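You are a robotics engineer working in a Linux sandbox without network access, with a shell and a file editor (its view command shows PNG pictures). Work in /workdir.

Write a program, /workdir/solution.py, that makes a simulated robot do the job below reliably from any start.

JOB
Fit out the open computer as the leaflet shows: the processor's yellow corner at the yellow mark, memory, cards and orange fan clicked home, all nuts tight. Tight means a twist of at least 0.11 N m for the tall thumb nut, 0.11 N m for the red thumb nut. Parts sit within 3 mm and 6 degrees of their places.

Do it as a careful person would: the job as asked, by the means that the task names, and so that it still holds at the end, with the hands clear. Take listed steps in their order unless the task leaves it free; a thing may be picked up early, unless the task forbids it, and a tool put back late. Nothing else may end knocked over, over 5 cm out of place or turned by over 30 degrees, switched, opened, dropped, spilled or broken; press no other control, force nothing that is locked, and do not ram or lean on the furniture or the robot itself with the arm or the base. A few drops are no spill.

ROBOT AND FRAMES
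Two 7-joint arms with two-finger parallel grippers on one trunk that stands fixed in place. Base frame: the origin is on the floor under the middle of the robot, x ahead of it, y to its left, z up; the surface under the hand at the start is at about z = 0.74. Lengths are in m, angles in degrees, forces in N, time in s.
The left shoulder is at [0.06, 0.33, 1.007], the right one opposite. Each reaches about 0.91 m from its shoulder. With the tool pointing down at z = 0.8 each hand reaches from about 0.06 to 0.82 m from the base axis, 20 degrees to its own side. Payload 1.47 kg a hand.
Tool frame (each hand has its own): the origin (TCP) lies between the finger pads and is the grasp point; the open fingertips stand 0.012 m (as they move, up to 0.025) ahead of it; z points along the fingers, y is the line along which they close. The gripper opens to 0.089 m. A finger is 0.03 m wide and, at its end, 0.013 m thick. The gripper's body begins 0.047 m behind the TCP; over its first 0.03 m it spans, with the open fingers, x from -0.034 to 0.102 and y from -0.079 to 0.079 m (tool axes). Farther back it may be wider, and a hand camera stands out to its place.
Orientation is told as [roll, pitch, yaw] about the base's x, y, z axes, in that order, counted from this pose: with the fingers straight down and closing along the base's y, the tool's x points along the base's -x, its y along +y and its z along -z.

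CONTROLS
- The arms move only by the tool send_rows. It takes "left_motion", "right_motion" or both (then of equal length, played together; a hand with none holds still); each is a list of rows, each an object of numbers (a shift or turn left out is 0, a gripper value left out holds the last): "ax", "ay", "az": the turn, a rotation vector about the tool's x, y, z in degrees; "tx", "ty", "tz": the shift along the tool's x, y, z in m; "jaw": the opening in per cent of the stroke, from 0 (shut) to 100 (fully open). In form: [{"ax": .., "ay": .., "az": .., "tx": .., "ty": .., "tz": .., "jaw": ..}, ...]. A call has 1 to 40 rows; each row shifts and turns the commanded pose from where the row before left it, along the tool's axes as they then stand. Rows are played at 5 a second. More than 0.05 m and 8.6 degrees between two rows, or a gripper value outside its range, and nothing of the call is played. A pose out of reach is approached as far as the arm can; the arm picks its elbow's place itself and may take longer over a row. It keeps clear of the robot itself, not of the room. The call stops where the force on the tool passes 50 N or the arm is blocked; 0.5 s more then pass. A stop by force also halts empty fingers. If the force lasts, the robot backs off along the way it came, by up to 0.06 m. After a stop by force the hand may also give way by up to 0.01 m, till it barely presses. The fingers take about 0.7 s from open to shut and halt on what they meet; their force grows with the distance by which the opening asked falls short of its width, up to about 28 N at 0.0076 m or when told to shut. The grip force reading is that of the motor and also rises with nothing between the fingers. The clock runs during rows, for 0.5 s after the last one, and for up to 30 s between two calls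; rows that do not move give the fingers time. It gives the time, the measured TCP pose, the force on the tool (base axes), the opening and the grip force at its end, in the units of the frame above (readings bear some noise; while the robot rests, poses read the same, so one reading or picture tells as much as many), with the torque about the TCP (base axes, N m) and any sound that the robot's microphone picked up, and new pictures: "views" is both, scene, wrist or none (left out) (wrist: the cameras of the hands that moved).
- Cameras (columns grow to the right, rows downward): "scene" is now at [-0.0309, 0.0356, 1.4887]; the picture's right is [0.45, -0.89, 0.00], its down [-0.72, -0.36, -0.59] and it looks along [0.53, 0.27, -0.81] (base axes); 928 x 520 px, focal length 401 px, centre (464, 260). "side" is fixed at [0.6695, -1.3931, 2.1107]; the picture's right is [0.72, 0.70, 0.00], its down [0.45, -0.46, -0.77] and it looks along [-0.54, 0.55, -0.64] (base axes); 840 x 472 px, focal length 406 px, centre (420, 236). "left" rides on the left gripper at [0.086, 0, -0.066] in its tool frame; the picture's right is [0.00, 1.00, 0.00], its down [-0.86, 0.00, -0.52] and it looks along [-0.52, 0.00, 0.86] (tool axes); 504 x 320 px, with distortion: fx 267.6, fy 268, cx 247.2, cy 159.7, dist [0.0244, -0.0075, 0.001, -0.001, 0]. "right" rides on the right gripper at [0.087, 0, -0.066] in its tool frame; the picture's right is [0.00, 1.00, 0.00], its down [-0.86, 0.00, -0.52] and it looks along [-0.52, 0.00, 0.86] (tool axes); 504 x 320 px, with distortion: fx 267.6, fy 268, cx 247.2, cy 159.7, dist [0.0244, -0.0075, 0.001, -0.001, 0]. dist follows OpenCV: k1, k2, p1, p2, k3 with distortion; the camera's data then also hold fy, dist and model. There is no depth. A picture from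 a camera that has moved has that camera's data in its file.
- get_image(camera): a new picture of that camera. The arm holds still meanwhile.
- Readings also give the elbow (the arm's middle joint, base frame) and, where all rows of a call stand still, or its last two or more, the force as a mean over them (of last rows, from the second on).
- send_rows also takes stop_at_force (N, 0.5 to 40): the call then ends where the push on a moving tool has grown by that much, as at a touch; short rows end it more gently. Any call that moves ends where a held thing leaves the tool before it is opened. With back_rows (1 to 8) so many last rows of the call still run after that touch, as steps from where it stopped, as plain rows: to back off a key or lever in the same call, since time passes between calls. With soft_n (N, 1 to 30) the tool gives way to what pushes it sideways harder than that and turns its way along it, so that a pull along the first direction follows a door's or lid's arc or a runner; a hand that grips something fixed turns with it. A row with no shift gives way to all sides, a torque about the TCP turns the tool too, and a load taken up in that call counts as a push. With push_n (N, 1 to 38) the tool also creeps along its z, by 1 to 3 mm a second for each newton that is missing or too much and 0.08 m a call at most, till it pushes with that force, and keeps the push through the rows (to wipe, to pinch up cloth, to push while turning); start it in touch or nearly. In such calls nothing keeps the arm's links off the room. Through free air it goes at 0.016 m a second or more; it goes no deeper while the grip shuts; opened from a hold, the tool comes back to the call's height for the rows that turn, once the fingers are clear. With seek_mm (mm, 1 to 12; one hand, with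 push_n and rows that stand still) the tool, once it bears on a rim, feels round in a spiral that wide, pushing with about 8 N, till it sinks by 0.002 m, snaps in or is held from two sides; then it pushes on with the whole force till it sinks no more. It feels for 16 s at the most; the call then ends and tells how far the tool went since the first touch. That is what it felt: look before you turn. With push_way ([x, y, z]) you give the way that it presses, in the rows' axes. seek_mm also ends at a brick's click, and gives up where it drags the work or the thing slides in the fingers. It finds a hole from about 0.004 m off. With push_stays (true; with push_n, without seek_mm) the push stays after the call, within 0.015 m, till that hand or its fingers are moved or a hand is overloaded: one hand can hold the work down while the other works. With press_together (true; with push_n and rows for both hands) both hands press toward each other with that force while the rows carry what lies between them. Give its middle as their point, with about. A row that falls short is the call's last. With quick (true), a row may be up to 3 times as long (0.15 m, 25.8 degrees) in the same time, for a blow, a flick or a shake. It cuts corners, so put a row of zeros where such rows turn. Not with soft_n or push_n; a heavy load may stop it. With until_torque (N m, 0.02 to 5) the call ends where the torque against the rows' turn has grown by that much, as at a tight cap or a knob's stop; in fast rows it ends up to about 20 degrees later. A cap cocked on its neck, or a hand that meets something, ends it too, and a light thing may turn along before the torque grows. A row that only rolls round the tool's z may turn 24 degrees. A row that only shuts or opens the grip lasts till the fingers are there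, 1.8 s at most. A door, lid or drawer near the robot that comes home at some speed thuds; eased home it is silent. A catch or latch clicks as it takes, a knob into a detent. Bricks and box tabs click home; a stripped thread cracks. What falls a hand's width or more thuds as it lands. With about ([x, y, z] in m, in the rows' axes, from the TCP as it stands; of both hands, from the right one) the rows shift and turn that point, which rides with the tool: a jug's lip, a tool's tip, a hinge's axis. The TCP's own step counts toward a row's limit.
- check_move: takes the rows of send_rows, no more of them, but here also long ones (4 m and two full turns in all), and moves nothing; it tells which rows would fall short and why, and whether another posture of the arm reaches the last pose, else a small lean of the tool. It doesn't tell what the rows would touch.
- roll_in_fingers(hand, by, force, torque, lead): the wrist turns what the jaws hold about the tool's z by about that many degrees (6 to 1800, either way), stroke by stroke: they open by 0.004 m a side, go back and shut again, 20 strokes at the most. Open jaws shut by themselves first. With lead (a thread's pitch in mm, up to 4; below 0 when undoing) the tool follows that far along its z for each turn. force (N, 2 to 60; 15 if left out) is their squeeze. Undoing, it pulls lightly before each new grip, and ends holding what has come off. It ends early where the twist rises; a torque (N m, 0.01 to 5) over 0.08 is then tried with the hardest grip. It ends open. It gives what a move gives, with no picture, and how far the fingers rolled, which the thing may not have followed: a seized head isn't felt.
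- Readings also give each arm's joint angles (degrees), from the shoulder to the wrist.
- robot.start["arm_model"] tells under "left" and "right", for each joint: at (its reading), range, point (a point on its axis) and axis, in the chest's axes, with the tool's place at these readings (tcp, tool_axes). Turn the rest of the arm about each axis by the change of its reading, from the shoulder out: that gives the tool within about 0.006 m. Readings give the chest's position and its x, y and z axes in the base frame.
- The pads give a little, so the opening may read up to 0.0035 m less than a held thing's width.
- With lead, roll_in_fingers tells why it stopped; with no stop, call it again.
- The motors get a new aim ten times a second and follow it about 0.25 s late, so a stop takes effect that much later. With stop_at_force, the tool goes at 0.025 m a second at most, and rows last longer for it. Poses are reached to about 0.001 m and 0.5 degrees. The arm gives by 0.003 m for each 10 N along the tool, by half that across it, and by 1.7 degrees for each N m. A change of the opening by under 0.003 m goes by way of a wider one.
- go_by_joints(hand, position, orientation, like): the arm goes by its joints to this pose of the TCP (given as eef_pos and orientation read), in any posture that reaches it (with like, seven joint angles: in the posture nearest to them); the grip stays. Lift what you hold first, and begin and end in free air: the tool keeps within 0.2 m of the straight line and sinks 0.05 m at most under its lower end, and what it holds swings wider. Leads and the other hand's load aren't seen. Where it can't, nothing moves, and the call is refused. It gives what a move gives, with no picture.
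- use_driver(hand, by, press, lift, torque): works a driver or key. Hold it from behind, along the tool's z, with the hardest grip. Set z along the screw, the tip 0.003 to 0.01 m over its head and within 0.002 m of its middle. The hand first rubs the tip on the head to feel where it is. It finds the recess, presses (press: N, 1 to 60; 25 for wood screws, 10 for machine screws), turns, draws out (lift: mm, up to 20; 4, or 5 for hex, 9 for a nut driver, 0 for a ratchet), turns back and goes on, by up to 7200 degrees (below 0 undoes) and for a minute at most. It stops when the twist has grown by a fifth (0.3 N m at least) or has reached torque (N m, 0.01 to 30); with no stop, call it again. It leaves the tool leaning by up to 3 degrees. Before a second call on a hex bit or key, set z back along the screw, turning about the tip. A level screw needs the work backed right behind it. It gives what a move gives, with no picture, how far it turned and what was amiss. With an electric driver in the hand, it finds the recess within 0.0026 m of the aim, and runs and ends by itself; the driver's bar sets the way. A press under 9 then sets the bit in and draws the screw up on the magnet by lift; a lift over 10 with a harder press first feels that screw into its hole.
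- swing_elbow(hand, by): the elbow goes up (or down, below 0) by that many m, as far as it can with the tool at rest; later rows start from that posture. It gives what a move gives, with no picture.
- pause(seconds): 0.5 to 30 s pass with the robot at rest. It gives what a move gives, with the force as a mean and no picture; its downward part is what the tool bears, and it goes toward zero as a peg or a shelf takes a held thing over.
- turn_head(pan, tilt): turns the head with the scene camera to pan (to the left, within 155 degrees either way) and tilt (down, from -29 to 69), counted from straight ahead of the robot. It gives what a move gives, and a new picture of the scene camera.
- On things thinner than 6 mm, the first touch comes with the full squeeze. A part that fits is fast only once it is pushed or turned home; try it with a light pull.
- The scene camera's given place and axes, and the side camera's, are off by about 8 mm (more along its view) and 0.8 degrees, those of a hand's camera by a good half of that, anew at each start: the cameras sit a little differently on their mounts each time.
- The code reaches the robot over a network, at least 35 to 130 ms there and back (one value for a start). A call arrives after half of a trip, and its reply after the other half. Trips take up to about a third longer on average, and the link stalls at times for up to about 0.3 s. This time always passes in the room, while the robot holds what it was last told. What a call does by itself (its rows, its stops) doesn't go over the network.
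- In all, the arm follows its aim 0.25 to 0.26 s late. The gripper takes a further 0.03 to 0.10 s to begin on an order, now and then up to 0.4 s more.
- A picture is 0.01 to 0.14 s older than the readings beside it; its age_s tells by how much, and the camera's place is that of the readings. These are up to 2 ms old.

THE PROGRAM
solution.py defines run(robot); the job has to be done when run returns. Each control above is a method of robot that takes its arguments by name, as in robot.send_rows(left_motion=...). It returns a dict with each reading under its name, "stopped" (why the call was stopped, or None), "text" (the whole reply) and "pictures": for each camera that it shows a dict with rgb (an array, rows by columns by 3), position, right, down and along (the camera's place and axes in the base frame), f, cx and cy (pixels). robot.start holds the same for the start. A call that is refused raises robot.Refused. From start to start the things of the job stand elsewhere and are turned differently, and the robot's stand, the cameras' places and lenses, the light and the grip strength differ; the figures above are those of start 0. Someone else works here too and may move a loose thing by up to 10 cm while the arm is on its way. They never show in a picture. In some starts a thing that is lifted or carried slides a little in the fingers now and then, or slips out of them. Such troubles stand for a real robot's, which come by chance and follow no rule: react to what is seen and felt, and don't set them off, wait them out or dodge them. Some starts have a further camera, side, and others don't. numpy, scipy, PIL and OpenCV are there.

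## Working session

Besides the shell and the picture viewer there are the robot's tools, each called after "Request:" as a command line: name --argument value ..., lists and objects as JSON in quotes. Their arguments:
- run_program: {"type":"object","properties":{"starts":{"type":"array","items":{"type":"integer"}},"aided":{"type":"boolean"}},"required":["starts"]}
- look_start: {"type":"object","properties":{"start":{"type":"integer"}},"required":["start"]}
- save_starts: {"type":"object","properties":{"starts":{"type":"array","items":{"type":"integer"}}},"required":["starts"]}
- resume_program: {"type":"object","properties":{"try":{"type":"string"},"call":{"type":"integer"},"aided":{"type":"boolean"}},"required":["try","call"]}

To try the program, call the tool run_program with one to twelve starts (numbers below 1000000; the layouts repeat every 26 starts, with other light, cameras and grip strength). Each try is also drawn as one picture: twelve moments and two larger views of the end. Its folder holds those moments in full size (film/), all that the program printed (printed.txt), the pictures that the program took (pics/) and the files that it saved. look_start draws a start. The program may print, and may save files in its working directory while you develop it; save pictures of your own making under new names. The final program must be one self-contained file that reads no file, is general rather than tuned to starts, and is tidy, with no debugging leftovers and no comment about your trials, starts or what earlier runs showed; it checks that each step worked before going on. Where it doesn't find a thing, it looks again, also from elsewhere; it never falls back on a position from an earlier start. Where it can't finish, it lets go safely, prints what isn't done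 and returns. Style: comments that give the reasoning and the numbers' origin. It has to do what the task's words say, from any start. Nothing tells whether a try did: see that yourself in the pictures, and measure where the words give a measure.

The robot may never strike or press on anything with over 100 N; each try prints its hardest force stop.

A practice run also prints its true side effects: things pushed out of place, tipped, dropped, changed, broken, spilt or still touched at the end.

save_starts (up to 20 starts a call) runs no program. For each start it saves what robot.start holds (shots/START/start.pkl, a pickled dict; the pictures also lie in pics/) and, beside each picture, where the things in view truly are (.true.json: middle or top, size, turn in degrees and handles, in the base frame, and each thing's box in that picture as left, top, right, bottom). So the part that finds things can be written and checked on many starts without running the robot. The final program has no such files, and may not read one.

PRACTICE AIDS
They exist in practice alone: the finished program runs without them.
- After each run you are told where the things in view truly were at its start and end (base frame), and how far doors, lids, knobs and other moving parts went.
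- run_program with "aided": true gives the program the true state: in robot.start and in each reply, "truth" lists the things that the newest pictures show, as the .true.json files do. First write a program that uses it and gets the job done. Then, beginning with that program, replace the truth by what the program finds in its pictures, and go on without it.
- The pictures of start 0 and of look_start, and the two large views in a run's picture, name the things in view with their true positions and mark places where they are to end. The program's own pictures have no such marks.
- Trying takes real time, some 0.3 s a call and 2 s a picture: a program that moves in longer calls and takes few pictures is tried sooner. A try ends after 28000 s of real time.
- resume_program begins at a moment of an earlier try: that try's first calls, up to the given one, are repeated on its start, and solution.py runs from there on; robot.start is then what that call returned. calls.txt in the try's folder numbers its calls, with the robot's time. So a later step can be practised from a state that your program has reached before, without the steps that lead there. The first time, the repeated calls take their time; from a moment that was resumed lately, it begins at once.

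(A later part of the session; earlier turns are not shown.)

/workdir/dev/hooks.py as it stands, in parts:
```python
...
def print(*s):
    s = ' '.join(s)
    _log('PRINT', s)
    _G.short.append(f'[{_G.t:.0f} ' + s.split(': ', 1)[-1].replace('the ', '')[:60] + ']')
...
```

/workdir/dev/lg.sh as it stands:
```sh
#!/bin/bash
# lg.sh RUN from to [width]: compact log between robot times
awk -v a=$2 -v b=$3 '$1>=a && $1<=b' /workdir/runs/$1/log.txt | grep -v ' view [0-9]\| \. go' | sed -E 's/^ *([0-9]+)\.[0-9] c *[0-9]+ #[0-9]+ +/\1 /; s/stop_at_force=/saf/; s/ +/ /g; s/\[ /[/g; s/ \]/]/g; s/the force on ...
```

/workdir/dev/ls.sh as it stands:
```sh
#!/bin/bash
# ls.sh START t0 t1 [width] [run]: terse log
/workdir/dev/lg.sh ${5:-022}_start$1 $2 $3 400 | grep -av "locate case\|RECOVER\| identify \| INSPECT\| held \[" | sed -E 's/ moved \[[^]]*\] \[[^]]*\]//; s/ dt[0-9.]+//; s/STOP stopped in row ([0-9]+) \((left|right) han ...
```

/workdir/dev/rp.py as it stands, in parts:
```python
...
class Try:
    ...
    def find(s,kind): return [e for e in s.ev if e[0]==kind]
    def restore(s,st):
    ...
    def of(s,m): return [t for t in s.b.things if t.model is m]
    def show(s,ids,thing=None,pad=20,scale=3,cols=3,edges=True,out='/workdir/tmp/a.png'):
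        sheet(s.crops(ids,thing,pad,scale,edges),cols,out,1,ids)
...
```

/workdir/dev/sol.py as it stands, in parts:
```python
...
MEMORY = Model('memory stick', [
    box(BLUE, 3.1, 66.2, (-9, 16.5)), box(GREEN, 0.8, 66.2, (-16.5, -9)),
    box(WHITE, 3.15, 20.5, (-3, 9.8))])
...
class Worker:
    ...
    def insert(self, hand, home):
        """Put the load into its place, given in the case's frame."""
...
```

```bash
cd /workdir && dev/ls.sh 414 1130 1262 170 032 | grep -av search; echo ------; dev/ls.sh 407 900 1120 170 032 | grep -av search
```

```text
1130 l 7 [0 0 -66] saf16 -> [415 461 889] [0 0 -172] F [0 0 0] w27 stops so far: 1, the hardest at 50 N
1130 locate_nut tall thumb nut [112] met 44 51 56 52 20 of 36 err [0 0 -1] yaw -90/-14 tilt 0/0
1130 screwed True
1130 ===== orange fan
1130 ORAN:L0
1130 grip [0 -1 0 0 0 -1 0 0 16] 59.4
1133 l 1 [75] -> [415 461 888] [0 0 -172] F [0 0 0] w75 stops so far: 1, the hardest at 50 N
1136 locate orange fan [113] met 54 53 of 118 err [1 0 0] yaw 5/-85 tilt 0/0
1140 l 8 [1 0 70] saf4 -> [514 10 811] [0 0 -175] F [0 0 0] w75 stops so far: 1, the hardest at 50 N
1140 locate orange fan [113, 114] met 58 56 of 236 err [0 0 0] yaw 4/-85 tilt 0/0
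1145 l 19 [0 0 45] saf4 -> [516 10 764] [0 0 -175] F [0 0 0] w75 stops so far: 1, the hardest at 50 N
1146 l 1 [0] -> [516 10 765] [0 0 -175] F [0 0 0] w59 stops so far: 1, the hardest at 50 N
1152 l 13 [0 0 -123] saf16 -> [517 9 888] [0 0 -175] F [0 0 0] w59 stops so far: 1, the hardest at 50 N
1152 I0
1158 l 5 [0 0 48] saf4 -> [417 408 841] [0 0 90] F [0 0 0] w59 stops so far: 1, the hardest at 50 N
1159 l 1 [0 0 8] saf4 -> [415 408 833] [0 0 90] F [0 0 0] w59 stops so far: 1, the hardest at 50 N
1163 l 16 [0 0 18] saf4 -> [414 409 814] [0 0 90] F [-1 0 0] w59 STOP heard: snap | stops so far: 1, the hardest at 50 N | stopped in row 16 (left hand): touch
1164 l 1 [68] -> [415 409 817] [0 0 90] F [1 0 0] w69 stops so far: 1, the hardest at 50 N
1167 l 10 [0 0 -45] saf8 -> [414 409 861] [0 0 90] F [0 0 0] w69 stops so far: 1, the hardest at 50 N
1169 l 3 [0 0 -22] saf16 -> [415 409 883] [0 0 90] F [0 0 0] w69 stops so far: 1, the hardest at 50 N
1169 locate_seated orange fan [117, 118] met 59 56 63 66 of 223 err [0 0 -1] yaw -90/-180 tilt 0/0
1169 is_home True [0 0 -2] 0.5446100507469652
1169 is_home True [0 0 -2] 0.5446100507469652
1169 ===== memory stick
1169 MEMO:L0
1169 grip [1 0 0 0 0 -1 0 30 27] 6.2
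1171 l 1 [22] -> [415 409 883] [0 0 90] F [0 0 0] w22 stops so far: 1, the hardest at 50 N
1175 locate memory stick [119] met 91 91 of 61 err [0 0 0] yaw 8/8 tilt 0/0
1178 l 5 [-1 0 48] saf4 -> [345 659 841] [0 0 -82] F [0 1 0] w22 stops so far: 1, the hardest at 50 N
1178 locate memory stick [119, 120] met 83 93 of 97 err [0 0 0] yaw 8/8 tilt 0/0
1182 l 18 [0 0 45] saf4 -> [345 659 794] [0 0 -82] F [0 0 0] w22 stops so far: 1, the hardest at 50 N
1183 l 1 [0] -> [345 659 795] [0 0 -82] F [0 0 0] w6 stops so far: 1, the hardest at 50 N
1188 l 12 [0 0 -112] saf16 -> [345 660 909] [0 0 -82] F [0 0 0] w6 stops so far: 1, the hardest at 50 N
1188 I0
1190 PRINT memory stick: the memory stick slipped out of the fingers
1190 MEMO:L0
1190 grip [-1 0 0 0 0 -1 0 -30 27] 6.2
1192 l 1 [22] -> [443 337 908] [0 0 -178] F [0 0 0] w22 stops so far: 1, the hardest at 50 N
1195 locate memory stick [121] met 52 52 of 58 err [0 0 0] yaw 8/8 tilt 0/0
1198 l 5 [0 0 48] saf4 -> [392 607 840] [0 0 97] F [0 0 0] w22 stops so far: 1, the hardest at 50 N
1198 locate memory stick [121, 122] met 78 66 of 92 err [0 0 0] yaw 8/8 tilt 0/0
1202 l 18 [0 0 45] saf4 -> [394 608 803] [0 0 97] F [-1 1 0] w22 STOP stops so far: 1, the hardest at 50 N | stopped in row 17 (left hand): touch
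1202 PRINT memory stick: the fingers met something before they were round the memory stick
1206 l 9 [0 0 -85] saf16 -> [394 608 887] [0 0 97] F [0 0 0] w22 stops so far: 1, the hardest at 50 N
1215 measure memory stick [123, 124, 125] met 60 61 60 61 60 25 19 70 63 of 153 err [0 0 0] yaw 8/8 tilt 0/0
1215 inspected memory stick True err [0 0 0] yaw 8/8 tilt 0/0
1215 MEMO:L0
1215 grip [1 0 0 0 0 -1 0 30 27] 6.2
1218 l 1 [12] -> [356 633 904] [0 -15 0] F [0 0 0] w12 stops so far: 1, the hardest at 50 N
1220 locate memory stick [126] met 73 73 65 of 179 err [0 0 0] yaw 8/8 tilt 0/0
1223 l 5 [0 0 49] saf4 -> [387 667 841] [0 0 -82] F [0 0 0] w12 stops so far: 1, the hardest at 50 N
1223 locate memory stick [126, 127] met 50 69 64 of 215 err [0 0 0] yaw 8/8 tilt 0/0
1228 l 18 [0 0 44] saf4 -> [387 669 803] [0 0 -82] F [-1 0 0] w12 STOP stops so far: 1, the hardest at 50 N | stopped in row 17 (left hand): touch
1228 PRINT memory stick: the fingers met something before they were round the memory stick
1232 l 9 [0 0 -85] saf16 -> [386 667 888] [0 0 -82] F [0 0 0] w12 stops so far: 1, the hardest at 50 N
1239 measure memory stick [128, 129, 130] met 66 67 56 67 56 22 31 76 68 of 220 err [0 0 0] yaw 8/8 tilt 0/0
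1239 inspected memory stick True err [0 0 0] yaw 8/8 tilt 0/0
1239 MEMO:L15
1239 grip [-1 0 0 0 0 -1 0 -33 29] 6.2
1241 l 1 [22] -> [364 615 904] [0 -15 30] F [0 -1 1] w21 stops so far: 1, the hardest at 50 N
1247 locate memory stick [131] met 69 76 68 of 274 err [0 0 0] yaw 8/8 tilt 0/0
1250 l 6 [0 0 52] saf4 -> [396 593 841] [0 -14 97] F [0 0 -1] w21 stops so far: 1, the hardest at 50 N
1250 locate memory stick [131, 132] met 73 77 79 of 275 err [0 0 0] yaw 8/8 tilt 0/0
1255 l 18 [0 0 45] saf4 -> [396 602 807] [0 -14 97] F [0 0 -1] w21 STOP stops so far: 1, the hardest at 50 N | stopped in row 17 (left hand): touch
1255 PRINT memory stick: the fingers met something before they were round the memory stick
1259 l 9 [0 0 -88] saf16 -> [399 578 892] [0 -14 97] F [0 0 0] w21 stops so far: 1, the hardest at 50 N
------
901 l 10 [0 0 -45] saf8 -> [579 365 861] [0 0 -91] F [0 1 0] w68 
903 l 3 [0 0 -22] saf16 -> [580 364 883] [0 0 -91] F [0 0 0] w68 
903 locate_seated orange fan [92, 93] met 57 61 60 62 of 208 err [0 0 0] yaw -1/-1 tilt 0/0
903 is_home True [0 0 0] 0.20336329700648687
903 is_home True [0 0 0] 0.20336329700648687
903 ===== memory stick
903 MEMO:L0
903 grip [-1 0 0 0 0 -1 0 30 27] 6.2
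905 l 1 [22] -> [580 364 882] [0 0 -91] F [0 0 0] w22 
910 locate memory stick [94] met 91 91 of 49 err [-1 -1 0] yaw 1/1 tilt 0/0
913 l 5 [1 1 48] saf4 -> [540 607 839] [0 0 90] F [-1 0 0] w22 
913 locate memory stick [94, 95] met 91 95 of 101 err [-1 -1 0] yaw 1/1 tilt 0/0
917 l 18 [0 0 45] saf4 -> [541 607 795] [0 0 90] F [0 0 0] w22 
918 l 1 [0] -> [541 607 795] [0 0 90] F [0 0 0] w6 
924 l 12 [0 0 -112] saf16 -> [541 606 908] [0 0 90] F [0 0 -1] w6 
924 I0
931 l 9 [0 0 85] saf4 -> [547 284 822] [0 0 178] F [0 0 0] w6 
933 l 1 [0 0 8] saf4 -> [546 284 814] [0 0 178] F [0 0 0] w6 
936 l 16 [0 0 17] saf4 -> [546 285 804] [0 0 178] F [0 0 0] w6 row14 touch
938 l 8 soft_n=2 push_n=15 -> [548 285 798] [0 0 178] F [-3 1 16] w6 heard: snap
940 l 1 [15] -> [548 285 798] [0 0 178] F [0 0 0] w14 
942 l 9 [0 0 -45] saf8 -> [547 286 832] [0 0 178] F [0 0 0] w14 
945 l 5 [0 0 -45] saf16 -> [546 286 879] [0 0 178] F [0 0 0] w14 
945 locate_seated memory stick [98, 99] met 39 33 47 39 41 21 52 38 41 of 88 err [1 2 5] yaw 90/89 tilt 11/0 BAD
945 is_home False [-2 0 5] 10.737278017454809
953 locate_seated memory stick [100, 101, 102] met 59 64 72 67 of 204 err [0 0 0] yaw 89/89 tilt 0/0
953 is_home True [0 0 0] 0.14465974227927245
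953 ===== memory stick
953 MEMO:L0
953 grip [1 0 0 0 0 -1 0 0 21] 6.2
955 l 1 [22] -> [553 272 910] [0 -14 30] F [0 0 0] w22 
957 locate memory stick [103] met 85 85 of 43 err [0 0 0] yaw -180/1 tilt 0/0
960 l 6 [0 1 54] saf4 -> [499 577 834] [0 0 90] F [0 0 -1] w22 
960 locate memory stick [103, 104] met 90 90 of 86 err [0 0 0] yaw -180/1 tilt 0/0
965 l 18 [0 0 45] saf4 -> [499 578 790] [0 0 90] F [0 0 0] w22 
966 l 1 [0] -> [499 578 790] [0 0 90] F [0 0 0] w6 
971 l 12 [0 0 -113] saf16 -> [500 577 904] [0 0 90] F [0 0 0] w6 
971 I0
979 l 9 [0 0 85] saf4 -> [578 261 817] [0 0 178] F [0 0 0] w6 
980 l 1 [0 0 8] saf4 -> [577 261 809] [0 0 178] F [0 0 0] w6 
984 l 16 [0 0 17] saf4 -> [577 260 792] [0 0 178] F [0 0 0] w6 row16 touch
986 l 8 soft_n=2 push_n=15 -> [578 261 790] [0 0 178] F [-1 1 13] w6 heard: snap
988 l 1 [12] -> [577 259 790] [0 0 178] F [0 -3 -1] w11 
991 l 10 [0 0 -45] saf8 -> [575 261 826] [0 0 178] F [0 0 0] w11 
994 l 6 [0 0 -53] saf16 -> [575 260 881] [0 0 178] F [0 0 0] w11 
994 locate_seated memory stick [107, 108] met 58 39 65 55 of 15 err [0 0 0] yaw -91/89 tilt 1/0
994 is_home True [0 0 0] 0.8968347076881031
994 is_home True [0 0 0] 0.8968347076881031
994 ===== network card
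1020 measure network card [109, 110, 111] met 73 70 35 25 12 11 71 68 76 of 364 err [0 0 0] yaw 12/13 tilt 90/90
1020 inspected network card True err [0 0 0] yaw 12/13 tilt 90/90
1020 NETW:L1
1020 grip [-1 0 0 0 1 0 -6 -17 2] 60.5
1023 l 1 [76] -> [430 706 925] [20 10 -88] F [0 0 0] w76 
1026 locate network card [112] met 62 70 67 74 of 486 err [0 0 0] yaw 13/13 tilt 90/90
1030 l 8 [0 0 71] saf4 -> [489 723 809] [1 0 102] F [0 0 0] w76 
1030 locate network card [112, 113] met 60 68 64 72 of 595 err [0 0 0] yaw 13/13 tilt 90/90
1036 l 23 [0 0 55] saf4 -> [488 724 757] [0 0 102] F [-1 0 0] w76 row23 touch
1038 l 7 [0] push_n=3 -> [488 725 763] [0 0 102] F [0 1 1] w60 
1044 l 13 [0 1 -124] saf16 -> [489 724 885] [1 0 102] F [0 0 0] w60 
1059 >R49
1059 grip [0 -1 0 0 0 0 9 2 28] 8.0
1060 r 1 [17] -> [299 -350 1150] [0 0 90] F [0 0 0] w17 
1066 r 10 [0 0 95] saf4 -> [516 -33 981] [45 -22 0] F [0 0 0] w17 
1071 r 18 [0 0 44] saf4 -> [529 -2 952] [45 -22 0] F [0 0 0] w17 
1072 r 1 [0] -> [529 -2 952] [45 -22 0] F [0 0 1] w7 
1073 l 1 [67] -> [526 31 943] [-16 -47 -47] F [0 0 0] w68 
1079 l 14 [0 0 -140] saf16 -> [488 132 1035] [-16 -47 -47] F [0 0 0] w68 
1079 I45
1091 r 9 [61 0 60] saf4 -> [457 400 840] [0 -45 88] F [0 -1 0] w7 
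1092 r 1 [6 0 4] saf4 -> [457 397 830] [0 -45 88] F [0 0 0] w7 
1096 r 16 [12 0 12] saf4 -> [457 397 815] [0 -45 88] F [-1 0 3] w7 
1098 r 8 soft_n=2 push_n=15 -> [457 398 814] [0 -45 88] F [-2 -2 14] w7 heard: snap
1100 r 1 [16] -> [457 398 814] [0 -45 88] F [0 0 0] w16 
1102 r 10 [0 0 -45] saf8 -> [455 365 831] [0 -44 88] F [0 0 0] w16 
1106 r 8 [0 0 -70] saf16 -> [453 315 882] [0 -44 88] F [0 0 0] w16 
1106 locate_seated network card [118, 119] met 45 60 67 64 of 164 err [0 0 0] yaw -91/-91 tilt 1/0
1106 is_home True [-2 0 0] 0.799365392699295
1106 is_home True [-2 0 0] 0.799365392699295
1106 ===== graphics card
```

```bash
cd /workdir && ls runs/032_start407 runs/032_start407/film | head -40; cat dev/rp.py; cat dev/hooks.py | head -150
```

```text
runs/032_start407:
calls.txt
film
film.png
log.txt
pics
printed.txt
rec.pkl
rec1.pkl
solution.py

runs/032_start407/film:
00_0s.png
01_39s.png
02_137s.png
03_202s.png
04_285s.png
05_399s.png
06_723s.png
07_1023s.png
08_1263s.png
09_1489s.png
10_1902s.png
11_2219s.png
"""offline replay of recorded tries"""
import sys; sys.path.insert(0,'/workdir/dev')
from fake import *
import glob
def events(run):
    d=f'/workdir/runs/{run}'; out=[]
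    for name in sorted(glob.glob(d+'/rec*.pkl'),key=lambda n:(len(n),n)):
        f=open(name,'rb')
        while True:
            try: out.append(pickle.load(f))
            except (EOFError,pickle.UnpicklingError): break
    return out
class Try:
    def __init__(s,run):
        s.ev=events(run); s.raw={e[1]:e[2] for e in s.ev if e[0]=='view'}
        s.r=Fake(); s.w=Worker(s.r); s.b=s.w.bench; s.eyes=s.w.eyes; s.H=s.r.hands={h.name:h for h in s.b.hands}; s.cache={}
    def find(s,kind): return [e for e in s.ev if e[0]==kind]
    def restore(s,st):
        b=s.b; b.things=[]
        for n,T,h,seat,sure,last in st['things']:
            m=MODELS[n] if n!='table' else Model('table',[box(CLOTH,st['x'],st['y'],(TABLE-25,TABLE))],1,loose=False)
            t=Thing(m,T); t.seat,t.sure,t.last=seat,sure,last; t.hand=h and s.H[h]; b.things.append(t)
        b.case,b.rack,b.leaflet=(next(t for t in b.things if t.model is m) for m in (CASE,RACK,LEAFLET))
        b.x=None; b.things.pop(0); b.set_table(np.array([st['x'],st['y']]))
        b.left.readings.update(st['readings'])
        for n,h in s.H.items():
            h.mount[:]=st['mounts'][n]; h.gain[:]=st['gains'][n]; h.aim,h.grip,h.nominal=st['hands'][n]; h.mount[:]=MOUNT@inverse(h.nominal)@h.mount; h.load=next((t for t in b.things if t.hand is h),None)
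            s.r.cmd[n]=h.aim; s.r.q[n]=h.joints; s.r.w[n]=h.width
        s.cache={}
        for t,ids in zip(b.things,st.get('tviews',[])): t.views=s.views(ids)
        return s
    def view(s,i):
        if i not in s.cache:
            d=s.raw[i]; v=View.__new__(View); v.hand=s.H[d['hand']]; v.tools={s.H[k]:T.copy() for k,T in d['tools'].items()}; v.grippers=Solids(*d['grippers']); v.tools[v.hand]=v.tools[v.hand]@v.hand.nominal@inverse(MOUNT)
            v.mount,v.gain,v.focal,v.centre=v.hand.mount,v.hand.gain,d['focal'],d['centre']; v.rgb=cv2.imdecode(d['png'],1); v.size=np.array(v.rgb.shape[1::-1]); v.truth=d['truth']; v.shift=np.zeros(3); v.id=i; s.cache[i]=v
        return s.cache[i]
    def views(s,ids): return [s.view(i) for i in ids]
    def of(s,m): return [t for t in s.b.things if t.model is m]
    def show(s,ids,thing=None,pad=20,scale=3,cols=3,edges=True,out='/workdir/tmp/a.png'):
        sheet(s.crops(ids,thing,pad,scale,edges),cols,out,1,ids)
    def crops(s,ids,thing=None,pad=20,scale=3,edges=True):
        return [overlay(v,s.b.known,scale=scale,crop=thing and crop_of(v,thing,pad),edges=edges) for v in s.views(ids)]
def why(t,thing,home=None):
    """which test rejects the grips"""
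    b=t.b; plan=Plan(b,thing.model,dict(STEPS)[thing.model] if home is None else home); g=plan.grips
    tools=thing.T@g['T']; tilt=angle(tools[:,:3,2],-Z)
    print(thing.model.name,'at',thing.T[:3,3],'grips',len(g),'finite onward',np.isfinite(plan.onward).sum(1),'finite inserts',np.isfinite(plan.inserts).sum(1),'min',plan.inserts.min(1))
    ok=np.flatnonzero(tilt<65); ex=np.array([np.maximum(h.arm.excess(tools)[0],h.arm.excess(shifted(tools,35*Z))[0]) for h in b.hands])
    others=[('room%d'%i,b.room[i:i+1]) for i in range(len(b.room))]+[(o.model.name,o.model.solids.at(o.T)) for o in b.known if o is not thing and not o.hand]
    rows=[]
    for k in ok:
        gs=[(gaps(tools[k:k+1],g['width'][k],s)[0],n) for n,s in others]; rows.append((tilt[k],ex[:,k],min(gs),plan.onward[:,k],g['width'][k]))
    for r in sorted(rows,key=lambda r:r[0]+max(r[1].min(),0)+10*max(-r[2][0],0))[:8]: print('  tilt %.0f'%r[0],'excess',r[1].round(),'gap %.1f'%r[2][0],r[2][1],'onward',r[3].round(1),'w',r[4])
    return plan


# ======================================================== development hooks (not in the final program)
import os, pickle, time, traceback, builtins
np.set_printoptions(precision=1, suppress=True, linewidth=200)
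_ST = int(os.getcwd().rsplit('start', 1)[1].split('_')[0])
_LOG, _REC = open('log.txt', 'w'), open('rec.pkl', 'wb')
class _G: t = 0; calls = 0; truth = []; views = 0; depth = 0; met = []; bench = None; short = []; side = None
def _log(*a): builtins.print(f'{_G.t:6.1f} c{time.process_time():4.0f} #{_G.calls:<4}' + '  ' * _G.depth, *a, file=_LOG, flush=True)
def _rec(*a):
    global _REC
    if _REC.tell() > 30e6: _G.part = getattr(_G, 'part', 0) + 1; _REC = open(f'rec{_G.part}.pkl', 'wb')
    pickle.dump(a, _REC); _REC.flush()
def print(*s):
    s = ' '.join(s)
    _log('PRINT', s)
    _G.short.append(f'[{_G.t:.0f} ' + s.split(': ', 1)[-1].replace('the ', '')[:60] + ']')
def _arr(s): return s.T, s.half, s.kind, s.paint
def _state():
    b = _G.bench
    return dict(things=[(t.model.name, t.T, t.hand and t.hand.name, t.seat, t.sure, t.last) for t in b.things], tviews=[[v.id for v in t.views] for t in b.things], x=b.x, y=b.y, room=_arr(b.room),
                mounts={h.name: h.mount.copy() for h in b.hands}, gains={h.name: h.gain.copy() for h in b.hands}, calls=_G.calls, t=_G.t,
                hands={h.name: (h.aim, h.grip, MOUNT) for h in b.hands}, readings={k: v for k, v in b.left.readings.items() if k not in ('pictures', 'truth')})
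def _versus(t):
    if t.T is None: return 'LOST'
    T = _G.bench.place(t); n = 'open computer case' if t.model is CASE else t.model.name
    c = [l for l in _G.truth if l['name'] == n]; tilt = angle(T[:3, 2], Z); yaw = np.degrees(np.arctan2(T[1, 0], T[0, 0]))
    if not c: return f'at {T[:3, 3]} yaw {yaw:.0f} tilt {tilt:.0f}'
    l = min(c, key=lambda l: norm(np.array(l['centre']) * 1e3 - T[:3, 3]))
    d = T[:3, 3] - np.array(l['centre']) * 1e3 + (47 * Z if t.model is CASE else 0)
    return f"err {d} yaw {yaw:.0f}/{l['yaw']:.0f} tilt {tilt:.0f}/{l['tilt']}" + (' BAD' if norm(d) > 3.2 else '')
class _Robot:
    def __init__(s, r): s.r, s.start, s.Refused = r, r.start, r.Refused
    def __getattr__(s, name):
        def call(**a):
            try: out = getattr(s.r, name)(**a)
            except s.Refused as e:
                _G.calls += 1; _log('REFUSED', name, str(e)[:100], np.array(a.get('position', 0)) * 1e3, np.array(a.get('orientation', 0)), np.array(a.get('like', 0)).round()); raise
            _G.calls += 1
            if name == 'get_image':
                _G.truth = out.get('truth') or []; return out
            t0, _G.t = _G.t, out['time_s']
            h = a.get('hand') or ('left' if 'left_motion' in a else 'right'); rows = a.get(h + '_motion', [])
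            what = ' '.join(f'{k}={v}' for k, v in a.items() if k in ('stop_at_force', 'push_n', 'seek_mm', 'soft_n', 'by', 'torque'))
            d = np.sum([[r.get(k, 0) for k in ('tx', 'ty', 'tz')] for r in rows], 0) * 1e3 if rows else ''
            jaw = [round(r['jaw'] * .89, 1) for r in rows if 'jaw' in r] or ''
            text = [x for x in out['text'].split('\n') if not x.startswith(('left joints', 'right joints', 'left_', 'right_', 'time_s', 'chest', 'head', 'truth', 'It is shown'))]
            _log('.', name[:2], h[0], len(rows) or '', d, jaw, what, '->', np.array(out[h + '_eef_pos']) * 1e3, np.array(out[h + '_orientation']), 'F', np.array(out[h + '_force']),
                 f"w{out[h + '_width'] * 1e3:.1f} dt{_G.t - t0:.1f}", 'STOP' if out['stopped'] else '', ' | '.join(text)[:260])
            return out
        return call
def _wrap(cls, name, before=None, after=None):
    f = getattr(cls, name)
    def g(self, *a, **k):
        if before: before(*a)
        _G.depth += 1
        try: out = f(self, *a, **k)
        finally: _G.depth -= 1
        if after: after(out, *a)
        return out
    setattr(cls, name, g)
_fit = fit
def fit(*a, **k):
    out = _fit(*a, **k); _G.met.append(out); return out
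_search = search
def search(model, *a):
    found, like, met = out = _search(model, *a)
    _log('search', model.name, f'like {like:.2f} met {met:.2f} gap {gap_of(found, _G.bench.known):.0f}', _versus(found)); return out
def _looked(v, hand):
    v.id = _G.views; _G.views += 1
    _rec('view', v.id, dict(hand=hand.name, tools={h.name: T.copy() for h, T in v.tools.items()}, grippers=_arr(v.grippers), focal=v.focal, centre=v.centre,
                            png=cv2.imencode('.png', v.rgb, [cv2.IMWRITE_PNG_COMPRESSION, 1])[1], truth=_G.truth, calls=_G.calls))
    _log('view', v.id, hand.name)
_ix = lambda t: _G.bench.things.index(t)
_tilt = lambda T: f'{angle(T[:3, 2], -Z):.0f}'
_wrap(Eyes, 'look', None, _looked)
def _locating(name):
    f = getattr(Eyes, name)
    def g(self, t, views, *a):
        _G.met = []; T0 = t.T; _rec(name, _ix(t), [v.id for v in views], a, _state())
        try: return f(self, t, views, *a)
        finally: _log(name, t.model.name, 'held' if t.hand else '', [v.id for v in views], 'met', ' '.join(f'{m[0] * 100:.0f}' for m in _G.met[-9:]), f'of {_G.met[-1][1] if _G.met else 0:.0f}',
                      *(('moved', (t.T - T0)[:3, 3], turn_of(t.T @ inverse(T0))) if t.T is not None else ()), _versus(t))
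    setattr(Eyes, name, g)
for _n in ('locate', 'locate_held', 'locate_seated', 'locate_nut', 'measure'): _locating(_n)
_wrap(Eyes, 'identify', lambda views, wanted, near=None, patient=1: (_rec('identify', [_ix(t) for t in wanted], [v.id for v in views], near, _state()), _log('identify', [v.id for v in views], near)))
_wrap(Eyes, 'inspect', lambda t: (_rec('inspect', _ix(t), _G.views, None, _state()), _log('INSPECT', t.model.name)), lambda out, t: _log('inspected', t.model.name, t.sure, _versus(t)))
_wrap(Eyes, 'inspect_held', lambda h: _act('held?'))
_wrap(Eyes, 'survey', None, lambda out: _rec('surveyed', _state()))
def _act(s): _G.short.append(s); _log(s.upper()); _rec('act', s, _state())
_wrap(Worker, 'take', lambda h, t, g: (_act(('>' if t.hand else t.model.name[:4] + ':') + h.name[0].upper() + _tilt(_G.bench.place(t) @ g['T'])), _log('grip', g['T'][:3, 1:].T.ravel(), g['width'])))
_wrap(Worker, 'put_down', lambda h, p: _act('v' + _tilt(p @ inverse(h.load.T))))
_wrap(Worker, 'insert', lambda h, p: _act('i' + _tilt(_G.bench.case.T @ p @ inverse(h.load.T))))
_wrap(Worker, 'press', lambda *a: _act('press'))
_wrap(Worker, 'drag', lambda *a: _act('drag'))
_wrap(Worker, 'screw', lambda *a: _act('s'), lambda out, *a: _log('screwed', out))
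_wrap(Worker, 'unscrew', lambda *a: _act('unscrew'))
_wrap(Worker, 'recover', lambda *a: _log('RECOVER'))
_wrap(Worker, 'fit_part', lambda m, h: (_log('=====', m.name), _rec('step', m.name, _state())))
_wrap(Worker, 'is_home', None, lambda out, t, home, *a: _log('is_home', out, *_G.worker.miss(t, home)))
_init = Worker.__init__
def _winit(self, robot): _init(self, robot); _G.bench, _G.worker = self.bench, self
Worker.__init__ = _winit
_run = run
def run(robot):
    robot = _Robot(robot)
    try: dev_run(robot)
    except Exception: _log(traceback.format_exc()); _G.short.append('EXC ' + ' | '.join(traceback.format_exc().strip().split('\n')[-4:])[-300:])
    if _G.bench: _rec('end', _state())
    builtins.print(f't {_G.t:.0f} cpu {time.process_time():.0f} views {_G.views}', ' '.join(_G.short)[:900])
def dev_run(robot): _run(robot)
```

```bash
cd /workdir && cat > /tmp/e1.py <<'E'
import sys; sys.path.insert(0,'/workdir/dev')
from rp import *
t=Try('032_start407')
for i in sorted(t.raw):
    if i>=94:
        m=[(np.round(np.array(l['centre'])*1e3,1).tolist(),l['yaw'],l['tilt']) for l in t.raw[i]['truth'] if l['name']=='memory stick']
        c=[(np.round(np.array(l['centre'])*1e3,1).tolist(),l['yaw']) for l in t.raw[i]['truth'] if 'case' in l['name'] and 'fan' not in l['name']]
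        if i<112 or i%8==0: print(i,m,c)
e=t.find('end')[-1]; t.restore(e[-1])
print([ (x.T[:3,3].round(1), x.seat[:3,3].round(1)) for x in t.of(MEMORY)])
t.show([98,99,107,108],t.of(MEMORY)[0],pad=40,scale=3,cols=2,edges=False)
E
python3 /tmp/e1.py
```

```text
94 [([501.0, 578.0, 768.0], 1.0, 0), ([543.0, 579.0, 768.0], 1.0, 0)] [([570.0, 284.0, 787.0], -91.0)]
95 [([501.0, 578.0, 768.0], 1.0, 0), ([543.0, 579.0, 768.0], 1.0, 0)] [([570.0, 284.0, 787.0], -91.0)]
96 [([500.0, 578.0, 768.0], 1.0, 0), ([577.0, 284.0, 880.0], 89.0, 0)] [([570.0, 284.0, 787.0], -91.0)]
97 [([576.0, 284.0, 795.0], 89.0, 0)] [([570.0, 284.0, 787.0], -91.0)]
98 [([578.0, 285.0, 771.0], 89.0, 0)] [([570.0, 284.0, 787.0], -91.0)]
99 [([578.0, 285.0, 771.0], 89.0, 0)] [([570.0, 284.0, 787.0], -91.0)]
100 [([500.0, 578.0, 768.0], 1.0, 0), ([578.0, 285.0, 771.0], 89.0, 0)] [([570.0, 284.0, 787.0], -91.0)]
101 [([578.0, 285.0, 771.0], 89.0, 0)] [([570.0, 284.0, 787.0], -91.0)]
102 [([578.0, 285.0, 771.0], 89.0, 0)] [([570.0, 284.0, 787.0], -91.0)]
103 [([500.0, 578.0, 768.0], 1.0, 0)] [([570.0, 284.0, 787.0], -91.0)]
104 [([500.0, 578.0, 768.0], 1.0, 0)] [([570.0, 284.0, 787.0], -91.0)]
105 [([578.0, 261.0, 882.0], 89.0, 0), ([578.0, 285.0, 771.0], 89.0, 0)] [([570.0, 284.0, 787.0], -91.0)]
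106 [([578.0, 261.0, 796.0], 89.0, 0), ([578.0, 285.0, 771.0], 89.0, 0)] [([570.0, 284.0, 787.0], -91.0)]
107 [([578.0, 261.0, 771.0], 89.0, 0), ([578.0, 285.0, 771.0], 89.0, 0)] [([570.0, 284.0, 787.0], -91.0)]
108 [([578.0, 261.0, 771.0], 89.0, 0), ([578.0, 285.0, 771.0], 89.0, 0)] [([570.0, 284.0, 787.0], -91.0)]
109 [] [([570.0, 284.0, 787.0], -91.0)]
110 [] [([570.0, 284.0, 787.0], -91.0)]
111 [] [([570.0, 284.0, 787.0], -91.0)]
112 [] [([570.0, 284.0, 787.0], -91.0)]
120 [] [([570.0, 284.0, 787.0], -91.0)]
128 [([578.0, 285.0, 771.0], 89.0, 0)] [([570.0, 284.0, 787.0], -91.0)]
136 [([578.0, 261.0, 771.0], 89.0, 0), ([578.0, 281.0, 770.0], 89.0, 14)] [([570.0, 284.0, 787.0], -91.0)]
144 [([578.0, 261.0, 771.0], 89.0, 0), ([578.0, 281.0, 770.0], 89.0, 14)] [([570.0, 284.0, 787.0], -91.0)]
152 [([578.0, 261.0, 771.0], 89.0, 0), ([578.0, 281.0, 770.0], 89.0, 14)] [([570.0, 284.0, 787.0], -91.0)]
160 [([578.0, 261.0, 771.0], 89.0, 0), ([578.0, 281.0, 770.0], 89.0, 14)] [([570.0, 284.0, 787.0], -91.0)]
168 [([578.0, 261.0, 771.0], 89.0, 0), ([578.0, 281.0, 770.0], 89.0, 14)] [([570.0, 284.0, 787.0], -91.0)]
176 [([578.0, 261.0, 771.0], 89.0, 0), ([578.0, 281.0, 770.0], 89.0, 14)] [([570.0, 284.0, 787.0], -91.0)]
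184 [([578.0, 261.0, 771.0], 89.0, 0), ([578.0, 281.0, 770.0], 89.0, 14)] [([570.0, 284.0, 787.0], -91.0)]
192 [([578.0, 261.0, 771.0], 89.0, 0), ([578.0, 281.0, 770.0], 89.0, 14)] [([570.0, 284.0, 787.0], -91.0)]
200 [([578.0, 261.0, 771.0], 89.0, 0), ([578.0, 281.0, 770.0], 89.0, 14)] [([570.0, 284.0, 787.0], -91.0)]
208 [([578.0, 261.0, 771.0], 89.0, 0), ([578.0, 281.0, 770.0], 89.0, 14)] [([570.0, 284.0, 787.0], -91.0)]
216 [([578.0, 261.0, 771.0], 89.0, 0), ([578.0, 281.0, 770.0], 89.0, 14)] [([570.0, 283.0, 787.0], -91.0)]
224 [] [([570.0, 283.0, 787.0], -91.0)]
[(array([578.2, 284.9, 771. ]), array([-1.4,  7.7, 31. ])), (array([577.6, 261.3, 770.3]), array([22.1,  7.5, 30.3]))]
```

```bash
cd /workdir && grep -an " view 1\(2[6-9]\|3[0-7]\) " runs/032_start407/log.txt | cut -c1-60; python3 - <<'E'
import sys; sys.path.insert(0,'/workdir/dev')
from rp import *
t=Try('032_start407')
for i in range(120,138):
    print(i,[(np.round(np.array(l['centre'])*1e3,1).tolist(),l['yaw'],l['tilt']) for l in t.raw[i]['truth'] if l['name']=='memory stick'])
E
awk '$1>=1160 && $1<=1300' runs/032_start407/log.txt | grep -av "search\| view " | sed -E 's/ +/ /g' | cut -c1-190
```

```text
593:1187.1 c 321 #395      view 126 right
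604:1208.5 c 322 #403      view 127 right
608:1213.6 c 322 #406      view 128 right
615:1225.3 c 322 #412      view 129 right
617:1229.8 c 322 #414      view 130 right
625:1240.2 c 325 #417      view 131 left
627:1245.2 c 326 #419      view 132 left
629:1247.3 c 326 #421      view 133 left
636:1255.5 c 329 #424      view 134 left
639:1258.1 c 330 #426      view 135 left
646:1272.2 c 330 #431      view 136 left
649:1276.9 c 331 #433      view 137 left
120 []
121 []
122 []
123 []
124 []
125 [([578.0, 261.0, 771.0], 89.0, 0), ([578.0, 285.0, 771.0], 89.0, 0)]
126 [([578.0, 261.0, 771.0], 89.0, 0), ([578.0, 285.0, 771.0], 89.0, 0)]
127 [([578.0, 261.0, 771.0], 89.0, 0), ([578.0, 285.0, 771.0], 89.0, 0)]
128 [([578.0, 285.0, 771.0], 89.0, 0)]
129 [([578.0, 261.0, 771.0], 89.0, 0), ([578.0, 281.0, 770.0], 89.0, 14)]
130 [([578.0, 261.0, 771.0], 89.0, 0), ([578.0, 281.0, 770.0], 89.0, 14)]
131 [([578.0, 261.0, 771.0], 89.0, 0), ([578.0, 281.0, 770.0], 89.0, 14)]
132 [([578.0, 261.0, 771.0], 89.0, 0), ([578.0, 281.0, 770.0], 89.0, 14)]
133 [([578.0, 261.0, 771.0], 89.0, 0), ([578.0, 281.0, 770.0], 89.0, 14)]
134 [([578.0, 261.0, 771.0], 89.0, 0), ([578.0, 281.0, 770.0], 89.0, 14)]
135 [([578.0, 261.0, 771.0], 89.0, 0), ([578.0, 281.0, 770.0], 89.0, 14)]
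136 [([578.0, 261.0, 771.0], 89.0, 0), ([578.0, 281.0, 770.0], 89.0, 14)]
137 [([578.0, 261.0, 771.0], 89.0, 0), ([578.0, 281.0, 770.0], 89.0, 14)]
1164.5 c 312 #388 . se l 13 [ 2. -4.9 -123.9] stop_at_force=16 -> [638.2 730.2 889.7] [ 0. 0. -29.1] F [-0.2 0. -1.9] w60.0 dt5.6 
1176.6 c 321 #389 . go l -> [724.8 306. 945.8] [ 27.7 -8.8 -139.5] F [ 0.4 -0.6 -0.5] w60.0 dt12.1 
1179.2 c 321 #390 . go l -> [543.9 17.2 962.3] [ 27. 38.9 140. ] F [ 0.3 0. -1.6] w60.0 dt2.6 
1179.2 c 321 #390 >R46
1179.2 c 321 #390 grip [ 0. 1. 0. -0.7 0. -0.7 57.5 -1. 9.3] 14.8
1180.2 c 321 #391 . se r 1 [0. 0. 0.] [23.8] -> [ 299.8 -349.3 1150.4] [ 0. 0. 90.] F [-0.2 0.5 0.5] w23.5 dt1.0 
1182.5 c 321 #392 . go r -> [ 532.6 -113.2 1065.3] [ 44.9 -11. 0.2] F [-1.5 -0.4 0.2] w23.5 dt2.3 
1182.5 c 321 #393 locate_held graphics card held [125] met 60 of 50 moved [ 0. 0. -0.] [-0. -0.2 0. ] err [-0.2 1.5 0.2] yaw -40/-40 tilt 69/69
1182.5 c 321 #393 locate graphics card held [125] met 60 of 50 moved [ 0. 0. -0.] [-0. -0.2 0. ] err [-0.2 1.5 0.2] yaw -40/-40 tilt 69/69
1187.1 c 321 #394 . se r 10 [-0.7 -0.1 94.9] stop_at_force=4 -> [546.2 -46.1 998.4] [ 45.3 -10.8 0.1] F [-0.9 0.5 -0.1] w23.5 dt4.6 
1187.1 c 321 #395 locate_held graphics card held [125, 126] met 68 of 73 moved [ 0. 0. -0.] [-0. -0.2 0. ] err [0.7 1.5 0.2] yaw -40/-40 tilt 69/69
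1187.1 c 321 #395 locate graphics card held [125, 126] met 68 of 73 moved [ 0. 0. -0.] [-0. -0.2 0. ] err [0.7 1.5 0.2] yaw -40/-40 tilt 69/69
1191.5 c 321 #396 . se r 18 [ 0.2 -0.2 44.9] stop_at_force=4 -> [550.8 -13.6 967.9] [ 45.3 -10.8 -0.3] F [-0.2 -0.1 0.6] w23.5 dt4.4 
1192.5 c 321 #397 . se r 1 [0. 0. 0.] [0.0] -> [551.1 -13.3 967.6] [ 45.3 -10.8 -0.3] F [-0.2 -0.2 -0.6] w14.6 dt1.0 
1193.5 c 321 #398 . se l 1 [0. 0. 0.] [67.0] -> [543.4 17.1 962.5] [ 27.1 38.8 140.1] F [ 0.9 -0.6 0.4] w67.2 dt1.0 
1199.7 c 321 #399 . se l 14 [ -0. -0. -140.] stop_at_force=16 -> [ 524. 116.4 1058.9] [ 27.1 38.8 140.2] F [ 0. -0.4 0.3] w67.2 dt6.2 
1199.7 c 321 #399 I45
1201.7 c 322 #400 . go l -> [ 347.8 550.4 1120.6] [-0.1 0.3 90.1] F [-0.1 0.6 0.5] w67.2 dt2.0 
1205.2 c 322 #401 . go r -> [ 536.3 154.9 1013.2] [-42.6 -27.9 151.3] F [ 0.2 -0.1 -1.2] w14.6 dt3.5 
1208.5 c 322 #402 . go r -> [496. 314.4 904.6] [ -0.2 44.9 -91.2] F [-1.2 -0.2 -1.5] w14.6 dt3.3 
1208.5 c 322 #403 locate case [127] met 57 56 of 381 moved [1. 2.6 0. ] [ 0. 0. -0.] err [ 1.2 -0.7 0. ] yaw -91/-91 tilt 0/0
1209.6 c 322 #404 . se r 1 [1.8 0.9 1.8] stop_at_force=4 -> [497.4 316.1 903.9] [ -0.2 44.9 -91.2] F [-0.5 -0.1 -1.3] w14.6 dt1.1 
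1213.6 c 322 #405 . se r 9 [-60.8 0. 60.8] stop_at_force=4 -> [497.6 316. 818.3] [ -0.2 45. -91.3] F [ 0. -0.1 -1.8] w14.6 dt4.0 
1213.6 c 322 #406 locate case [127, 128] met 39 52 of 582 moved [-0.1 -0.2 0. ] [ 0. 0. -0.] err [ 1. -0.9 0. ] yaw -91/-91 tilt 0/0
1214.8 c 322 #407 . se r 1 [-5.8 -0.1 5.5] stop_at_force=4 -> [497.8 316.5 810.4] [ -0.2 45. -91.2] F [-0.2 -0.5 -1.5] w14.6 dt1.2 
1218.7 c 322 #408 . se r 16 [-12.4 0. 12.4] stop_at_force=4 -> [495.9 317.3 795.8] [ 0. 45.1 -91.1] F [-0.4 -0.8 2. ] w14.6 dt3.9 
1220.8 c 322 #409 . se r 8 [0. 0. 0.] soft_n=2 push_n=15 -> [496.1 316.5 794.3] [ 0. 45.1 -91.1] F [-2.4 -1.5 12.5] w14.6 dt2.1 heard: snap
1222.7 c 322 #410 . se r 1 [0. 0. 0.] [23.6] -> [496.1 316.4 794.1] [ 0. 45.1 -91.1] F [ 0.1 0.5 -0.3] w23.4 dt1.9 
1225.3 c 322 #411 . se r 10 [ 0. 0. -45.] stop_at_force=8 -> [494.4 283.7 813.1] [ -0.7 44.1 -91.5] F [0.7 0.7 0.3] w23.4 dt2.6 heard: pop
1229.8 c 322 #413 . se r 10 [ 0. 0. -94.7] stop_at_force=16 -> [493.6 215.1 881.5] [ -0.7 44.1 -91.5] F [ 0.7 -0.2 0.6] w23.4 dt4.5 
1229.8 c 323 #414 locate_seated graphics card [129, 130] met 65 94 95 95 of 93 moved [ 0.2 -0.4 0.5] [-0.1 -0. 0.5] err [ 1.4 -0.2 0. ] yaw -91/-91 tilt 0/0
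1229.8 c 323 #414 is_home True [0.2 0.1 0. ] 0.3590172421558258
1229.8 c 323 #414 is_home True [0.2 0.1 0. ] 0.3590172421558258
1229.8 c 323 #414 ===== case fan
1229.8 c 325 #414 INSPECT case fan
1237.2 c 325 #415 . go r -> [ 299. -349.2 1149.7] [-0.1 0.1 89.9] F [ 0.3 -0.5 -0.3] w23.4 dt7.4 
1240.2 c 325 #416 . go l -> [515.3 92.2 903. ] [-0.1 15.1 29.9] F [-0.1 0. 0.2] w67.2 dt3.0 
1245.2 c 326 #418 . go l -> [509.7 70.1 904.6] [ 0.1 -14.8 179.9] F [-1.1 -0.1 0.7] w67.2 dt5.0 
1247.3 c 326 #420 . go l -> [495.3 45.5 904.6] [ 0.1 -14.9 120.1] F [-0.4 0.3 0.1] w67.2 dt2.1 
1247.3 c 327 #421 measure case fan [131, 132, 133] met 62 43 63 62 64 48 67 67 65 of 183 moved [ 0. 0.2 -0.1] [0. 0. 1.9] err [-0.2 -0. -0.5] yaw -98/-97 tilt 0/0
1247.3 c 327 #421 inspected case fan True err [-0.2 -0. -0.5] yaw -98/-97 tilt 0/0
1247.3 c 329 #421 CASE:L0
1247.3 c 329 #421 grip [ 0. 1. 0. 0. 0. -1. 0. 0. 28.6] 59.0
1252.0 c 329 #422 . se l 1 [0. 0. 0.] [75.0] -> [495.1 45.6 904.1] [ 0.2 -14.9 120. ] F [-0.1 0.4 0.7] w75.2 dt4.7 
1255.5 c 329 #423 . go l -> [480.2 72.3 880.1] [ -0.1 0.1 -97.6] F [-0.2 0.6 -0.1] w75.2 dt3.5 
1255.5 c 330 #424 locate case fan [134] met 74 73 73 72 of 283 moved [ 0.2 -0.1 0.1] [0. 0. 0.3] err [ 0.1 -0.2 -0.4] yaw -97/-97 tilt 0/0
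1258.1 c 330 #425 . se l 4 [-0.1 0.3 37.7] stop_at_force=4 -> [479.3 71.5 843.8] [ -0.2 0. -97.6] F [0.5 0.1 0. ] w75.2 dt2.6 
1258.1 c 330 #426 locate case fan [134, 135] met 69 72 72 73 of 350 moved [-0. -0.1 -0. ] [-0. 0. 0.2] err [ 0. -0.2 -0.4] yaw -97/-97 tilt 0/0
1263.0 c 330 #427 . se l 19 [-0.1 -0. 45. ] stop_at_force=4 -> [480.2 71.1 797.8] [ -0.1 0.1 -97.2] F [-0.8 -0.4 0.2] w75.2 dt4.9 
1264.8 c 330 #428 . se l 1 [0. 0. 0.] [0.0] -> [480.3 71.1 798.1] [ -0.1 0.1 -97.2] F [0.5 0.2 0.5] w59.9 dt1.8 
1270.3 c 330 #429 . se l 13 [ 0. -0. -123.9] stop_at_force=16 -> [480.1 70. 922. ] [ -0.1 0.1 -97.2] F [-0.9 0.9 -0.2] w59.9 dt5.5 
1270.3 c 330 #429 I0
1272.2 c 330 #430 . go l -> [552.3 161.5 921.6] [ 0.2 -0.2 -91.1] F [ 0.1 0.4 -0.3] w59.9 dt1.9 
1272.2 c 331 #431 locate case [136] met 53 53 of 897 moved [-0.4 0.4 0. ] [-0. 0. -0.1] err [ 0.7 -0.3 0. ] yaw -91/-91 tilt 0/0
1276.9 c 331 #432 . se l 8 [ 0.4 -0.6 76.6] stop_at_force=4 -> [552.6 163.4 845.5] [ 0.2 -0.3 -91.1] F [ 0.5 0.7 -0.5] w59.9 dt4.7 
1276.9 c 331 #433 locate case [136, 137] met 50 53 of 1635 moved [0.4 0.1 0. ] [-0. 0. -0.] err [ 1. -0.2 0. ] yaw -91/-91 tilt 0/0
1278.3 c 331 #434 . se l 1 [0.1 0.3 8. ] stop_at_force=4 -> [552.3 163.1 837.6] [ 0.2 -0.3 -91.1] F [ 0.6 -1. 0.5] w59.9 dt1.4 
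1282.9 c 331 #435 . se l 19 [-0. 0. 33.5] stop_at_force=4 -> [552.1 161.3 804.5] [ 0.2 -0.3 -91.1] F [ 0.3 0.3 -0.2] w59.9 dt4.6 STOP stopped in row 19 (left hand): the force on the tool cha
1285.1 c 331 #436 . se l 8 [0. 0. 0.] soft_n=2 push_n=6 -> [552.4 161.1 804.3] [ -0.1 -0.1 -91.1] F [-2.7 -0.4 6.8] w59.9 dt2.2 
1286.5 c 331 #437 . se l 1 [0. 0. 0.] [75.9] -> [552.2 161.3 804.3] [ -0.1 -0.1 -91.1] F [-0.2 1. -0.6] w75.9 dt1.4 
1289.1 c 331 #438 . se l 10 [ 0. 0. -45.] stop_at_force=8 -> [552.7 163.6 846.9] [ -0.1 -0.1 -91.1] F [0.4 0.1 0.3] w75.9 dt2.6 
1291.1 c 331 #440 . se l 4 [ -0. 0. -31.6] stop_at_force=16 -> [553. 162.9 878.4] [ -0.1 -0.1 -91.1] F [ 0.3 0.7 -0.5] w75.9 dt2.0 
1291.1 c 332 #441 locate_seated case fan [138, 139] met 58 56 59 58 44 29 33 28 52 of 146 moved [0.7 1.6 1.2] [ 0.1 -0.1 0.5] err [ 1. -0.8 0. ] yaw -91/-91 tilt 0/0
1291.1 c 332 #441 is_home True [0.4 0.5 0. ] 0.5430963073891457
1291.1 c 332 #441 is_home True [0.4 0.5 0. ] 0.5430963073891457
1291.1 c 332 #441 ===== case fan
1291.1 c 335 #441 INSPECT case fan
1299.0 c 335 #442 . go l -> [468.8 -3.4 904.5] [ -0.3 -15. 60.3] F [0.3 0.3 0.1] w75.9 dt7.9 
```

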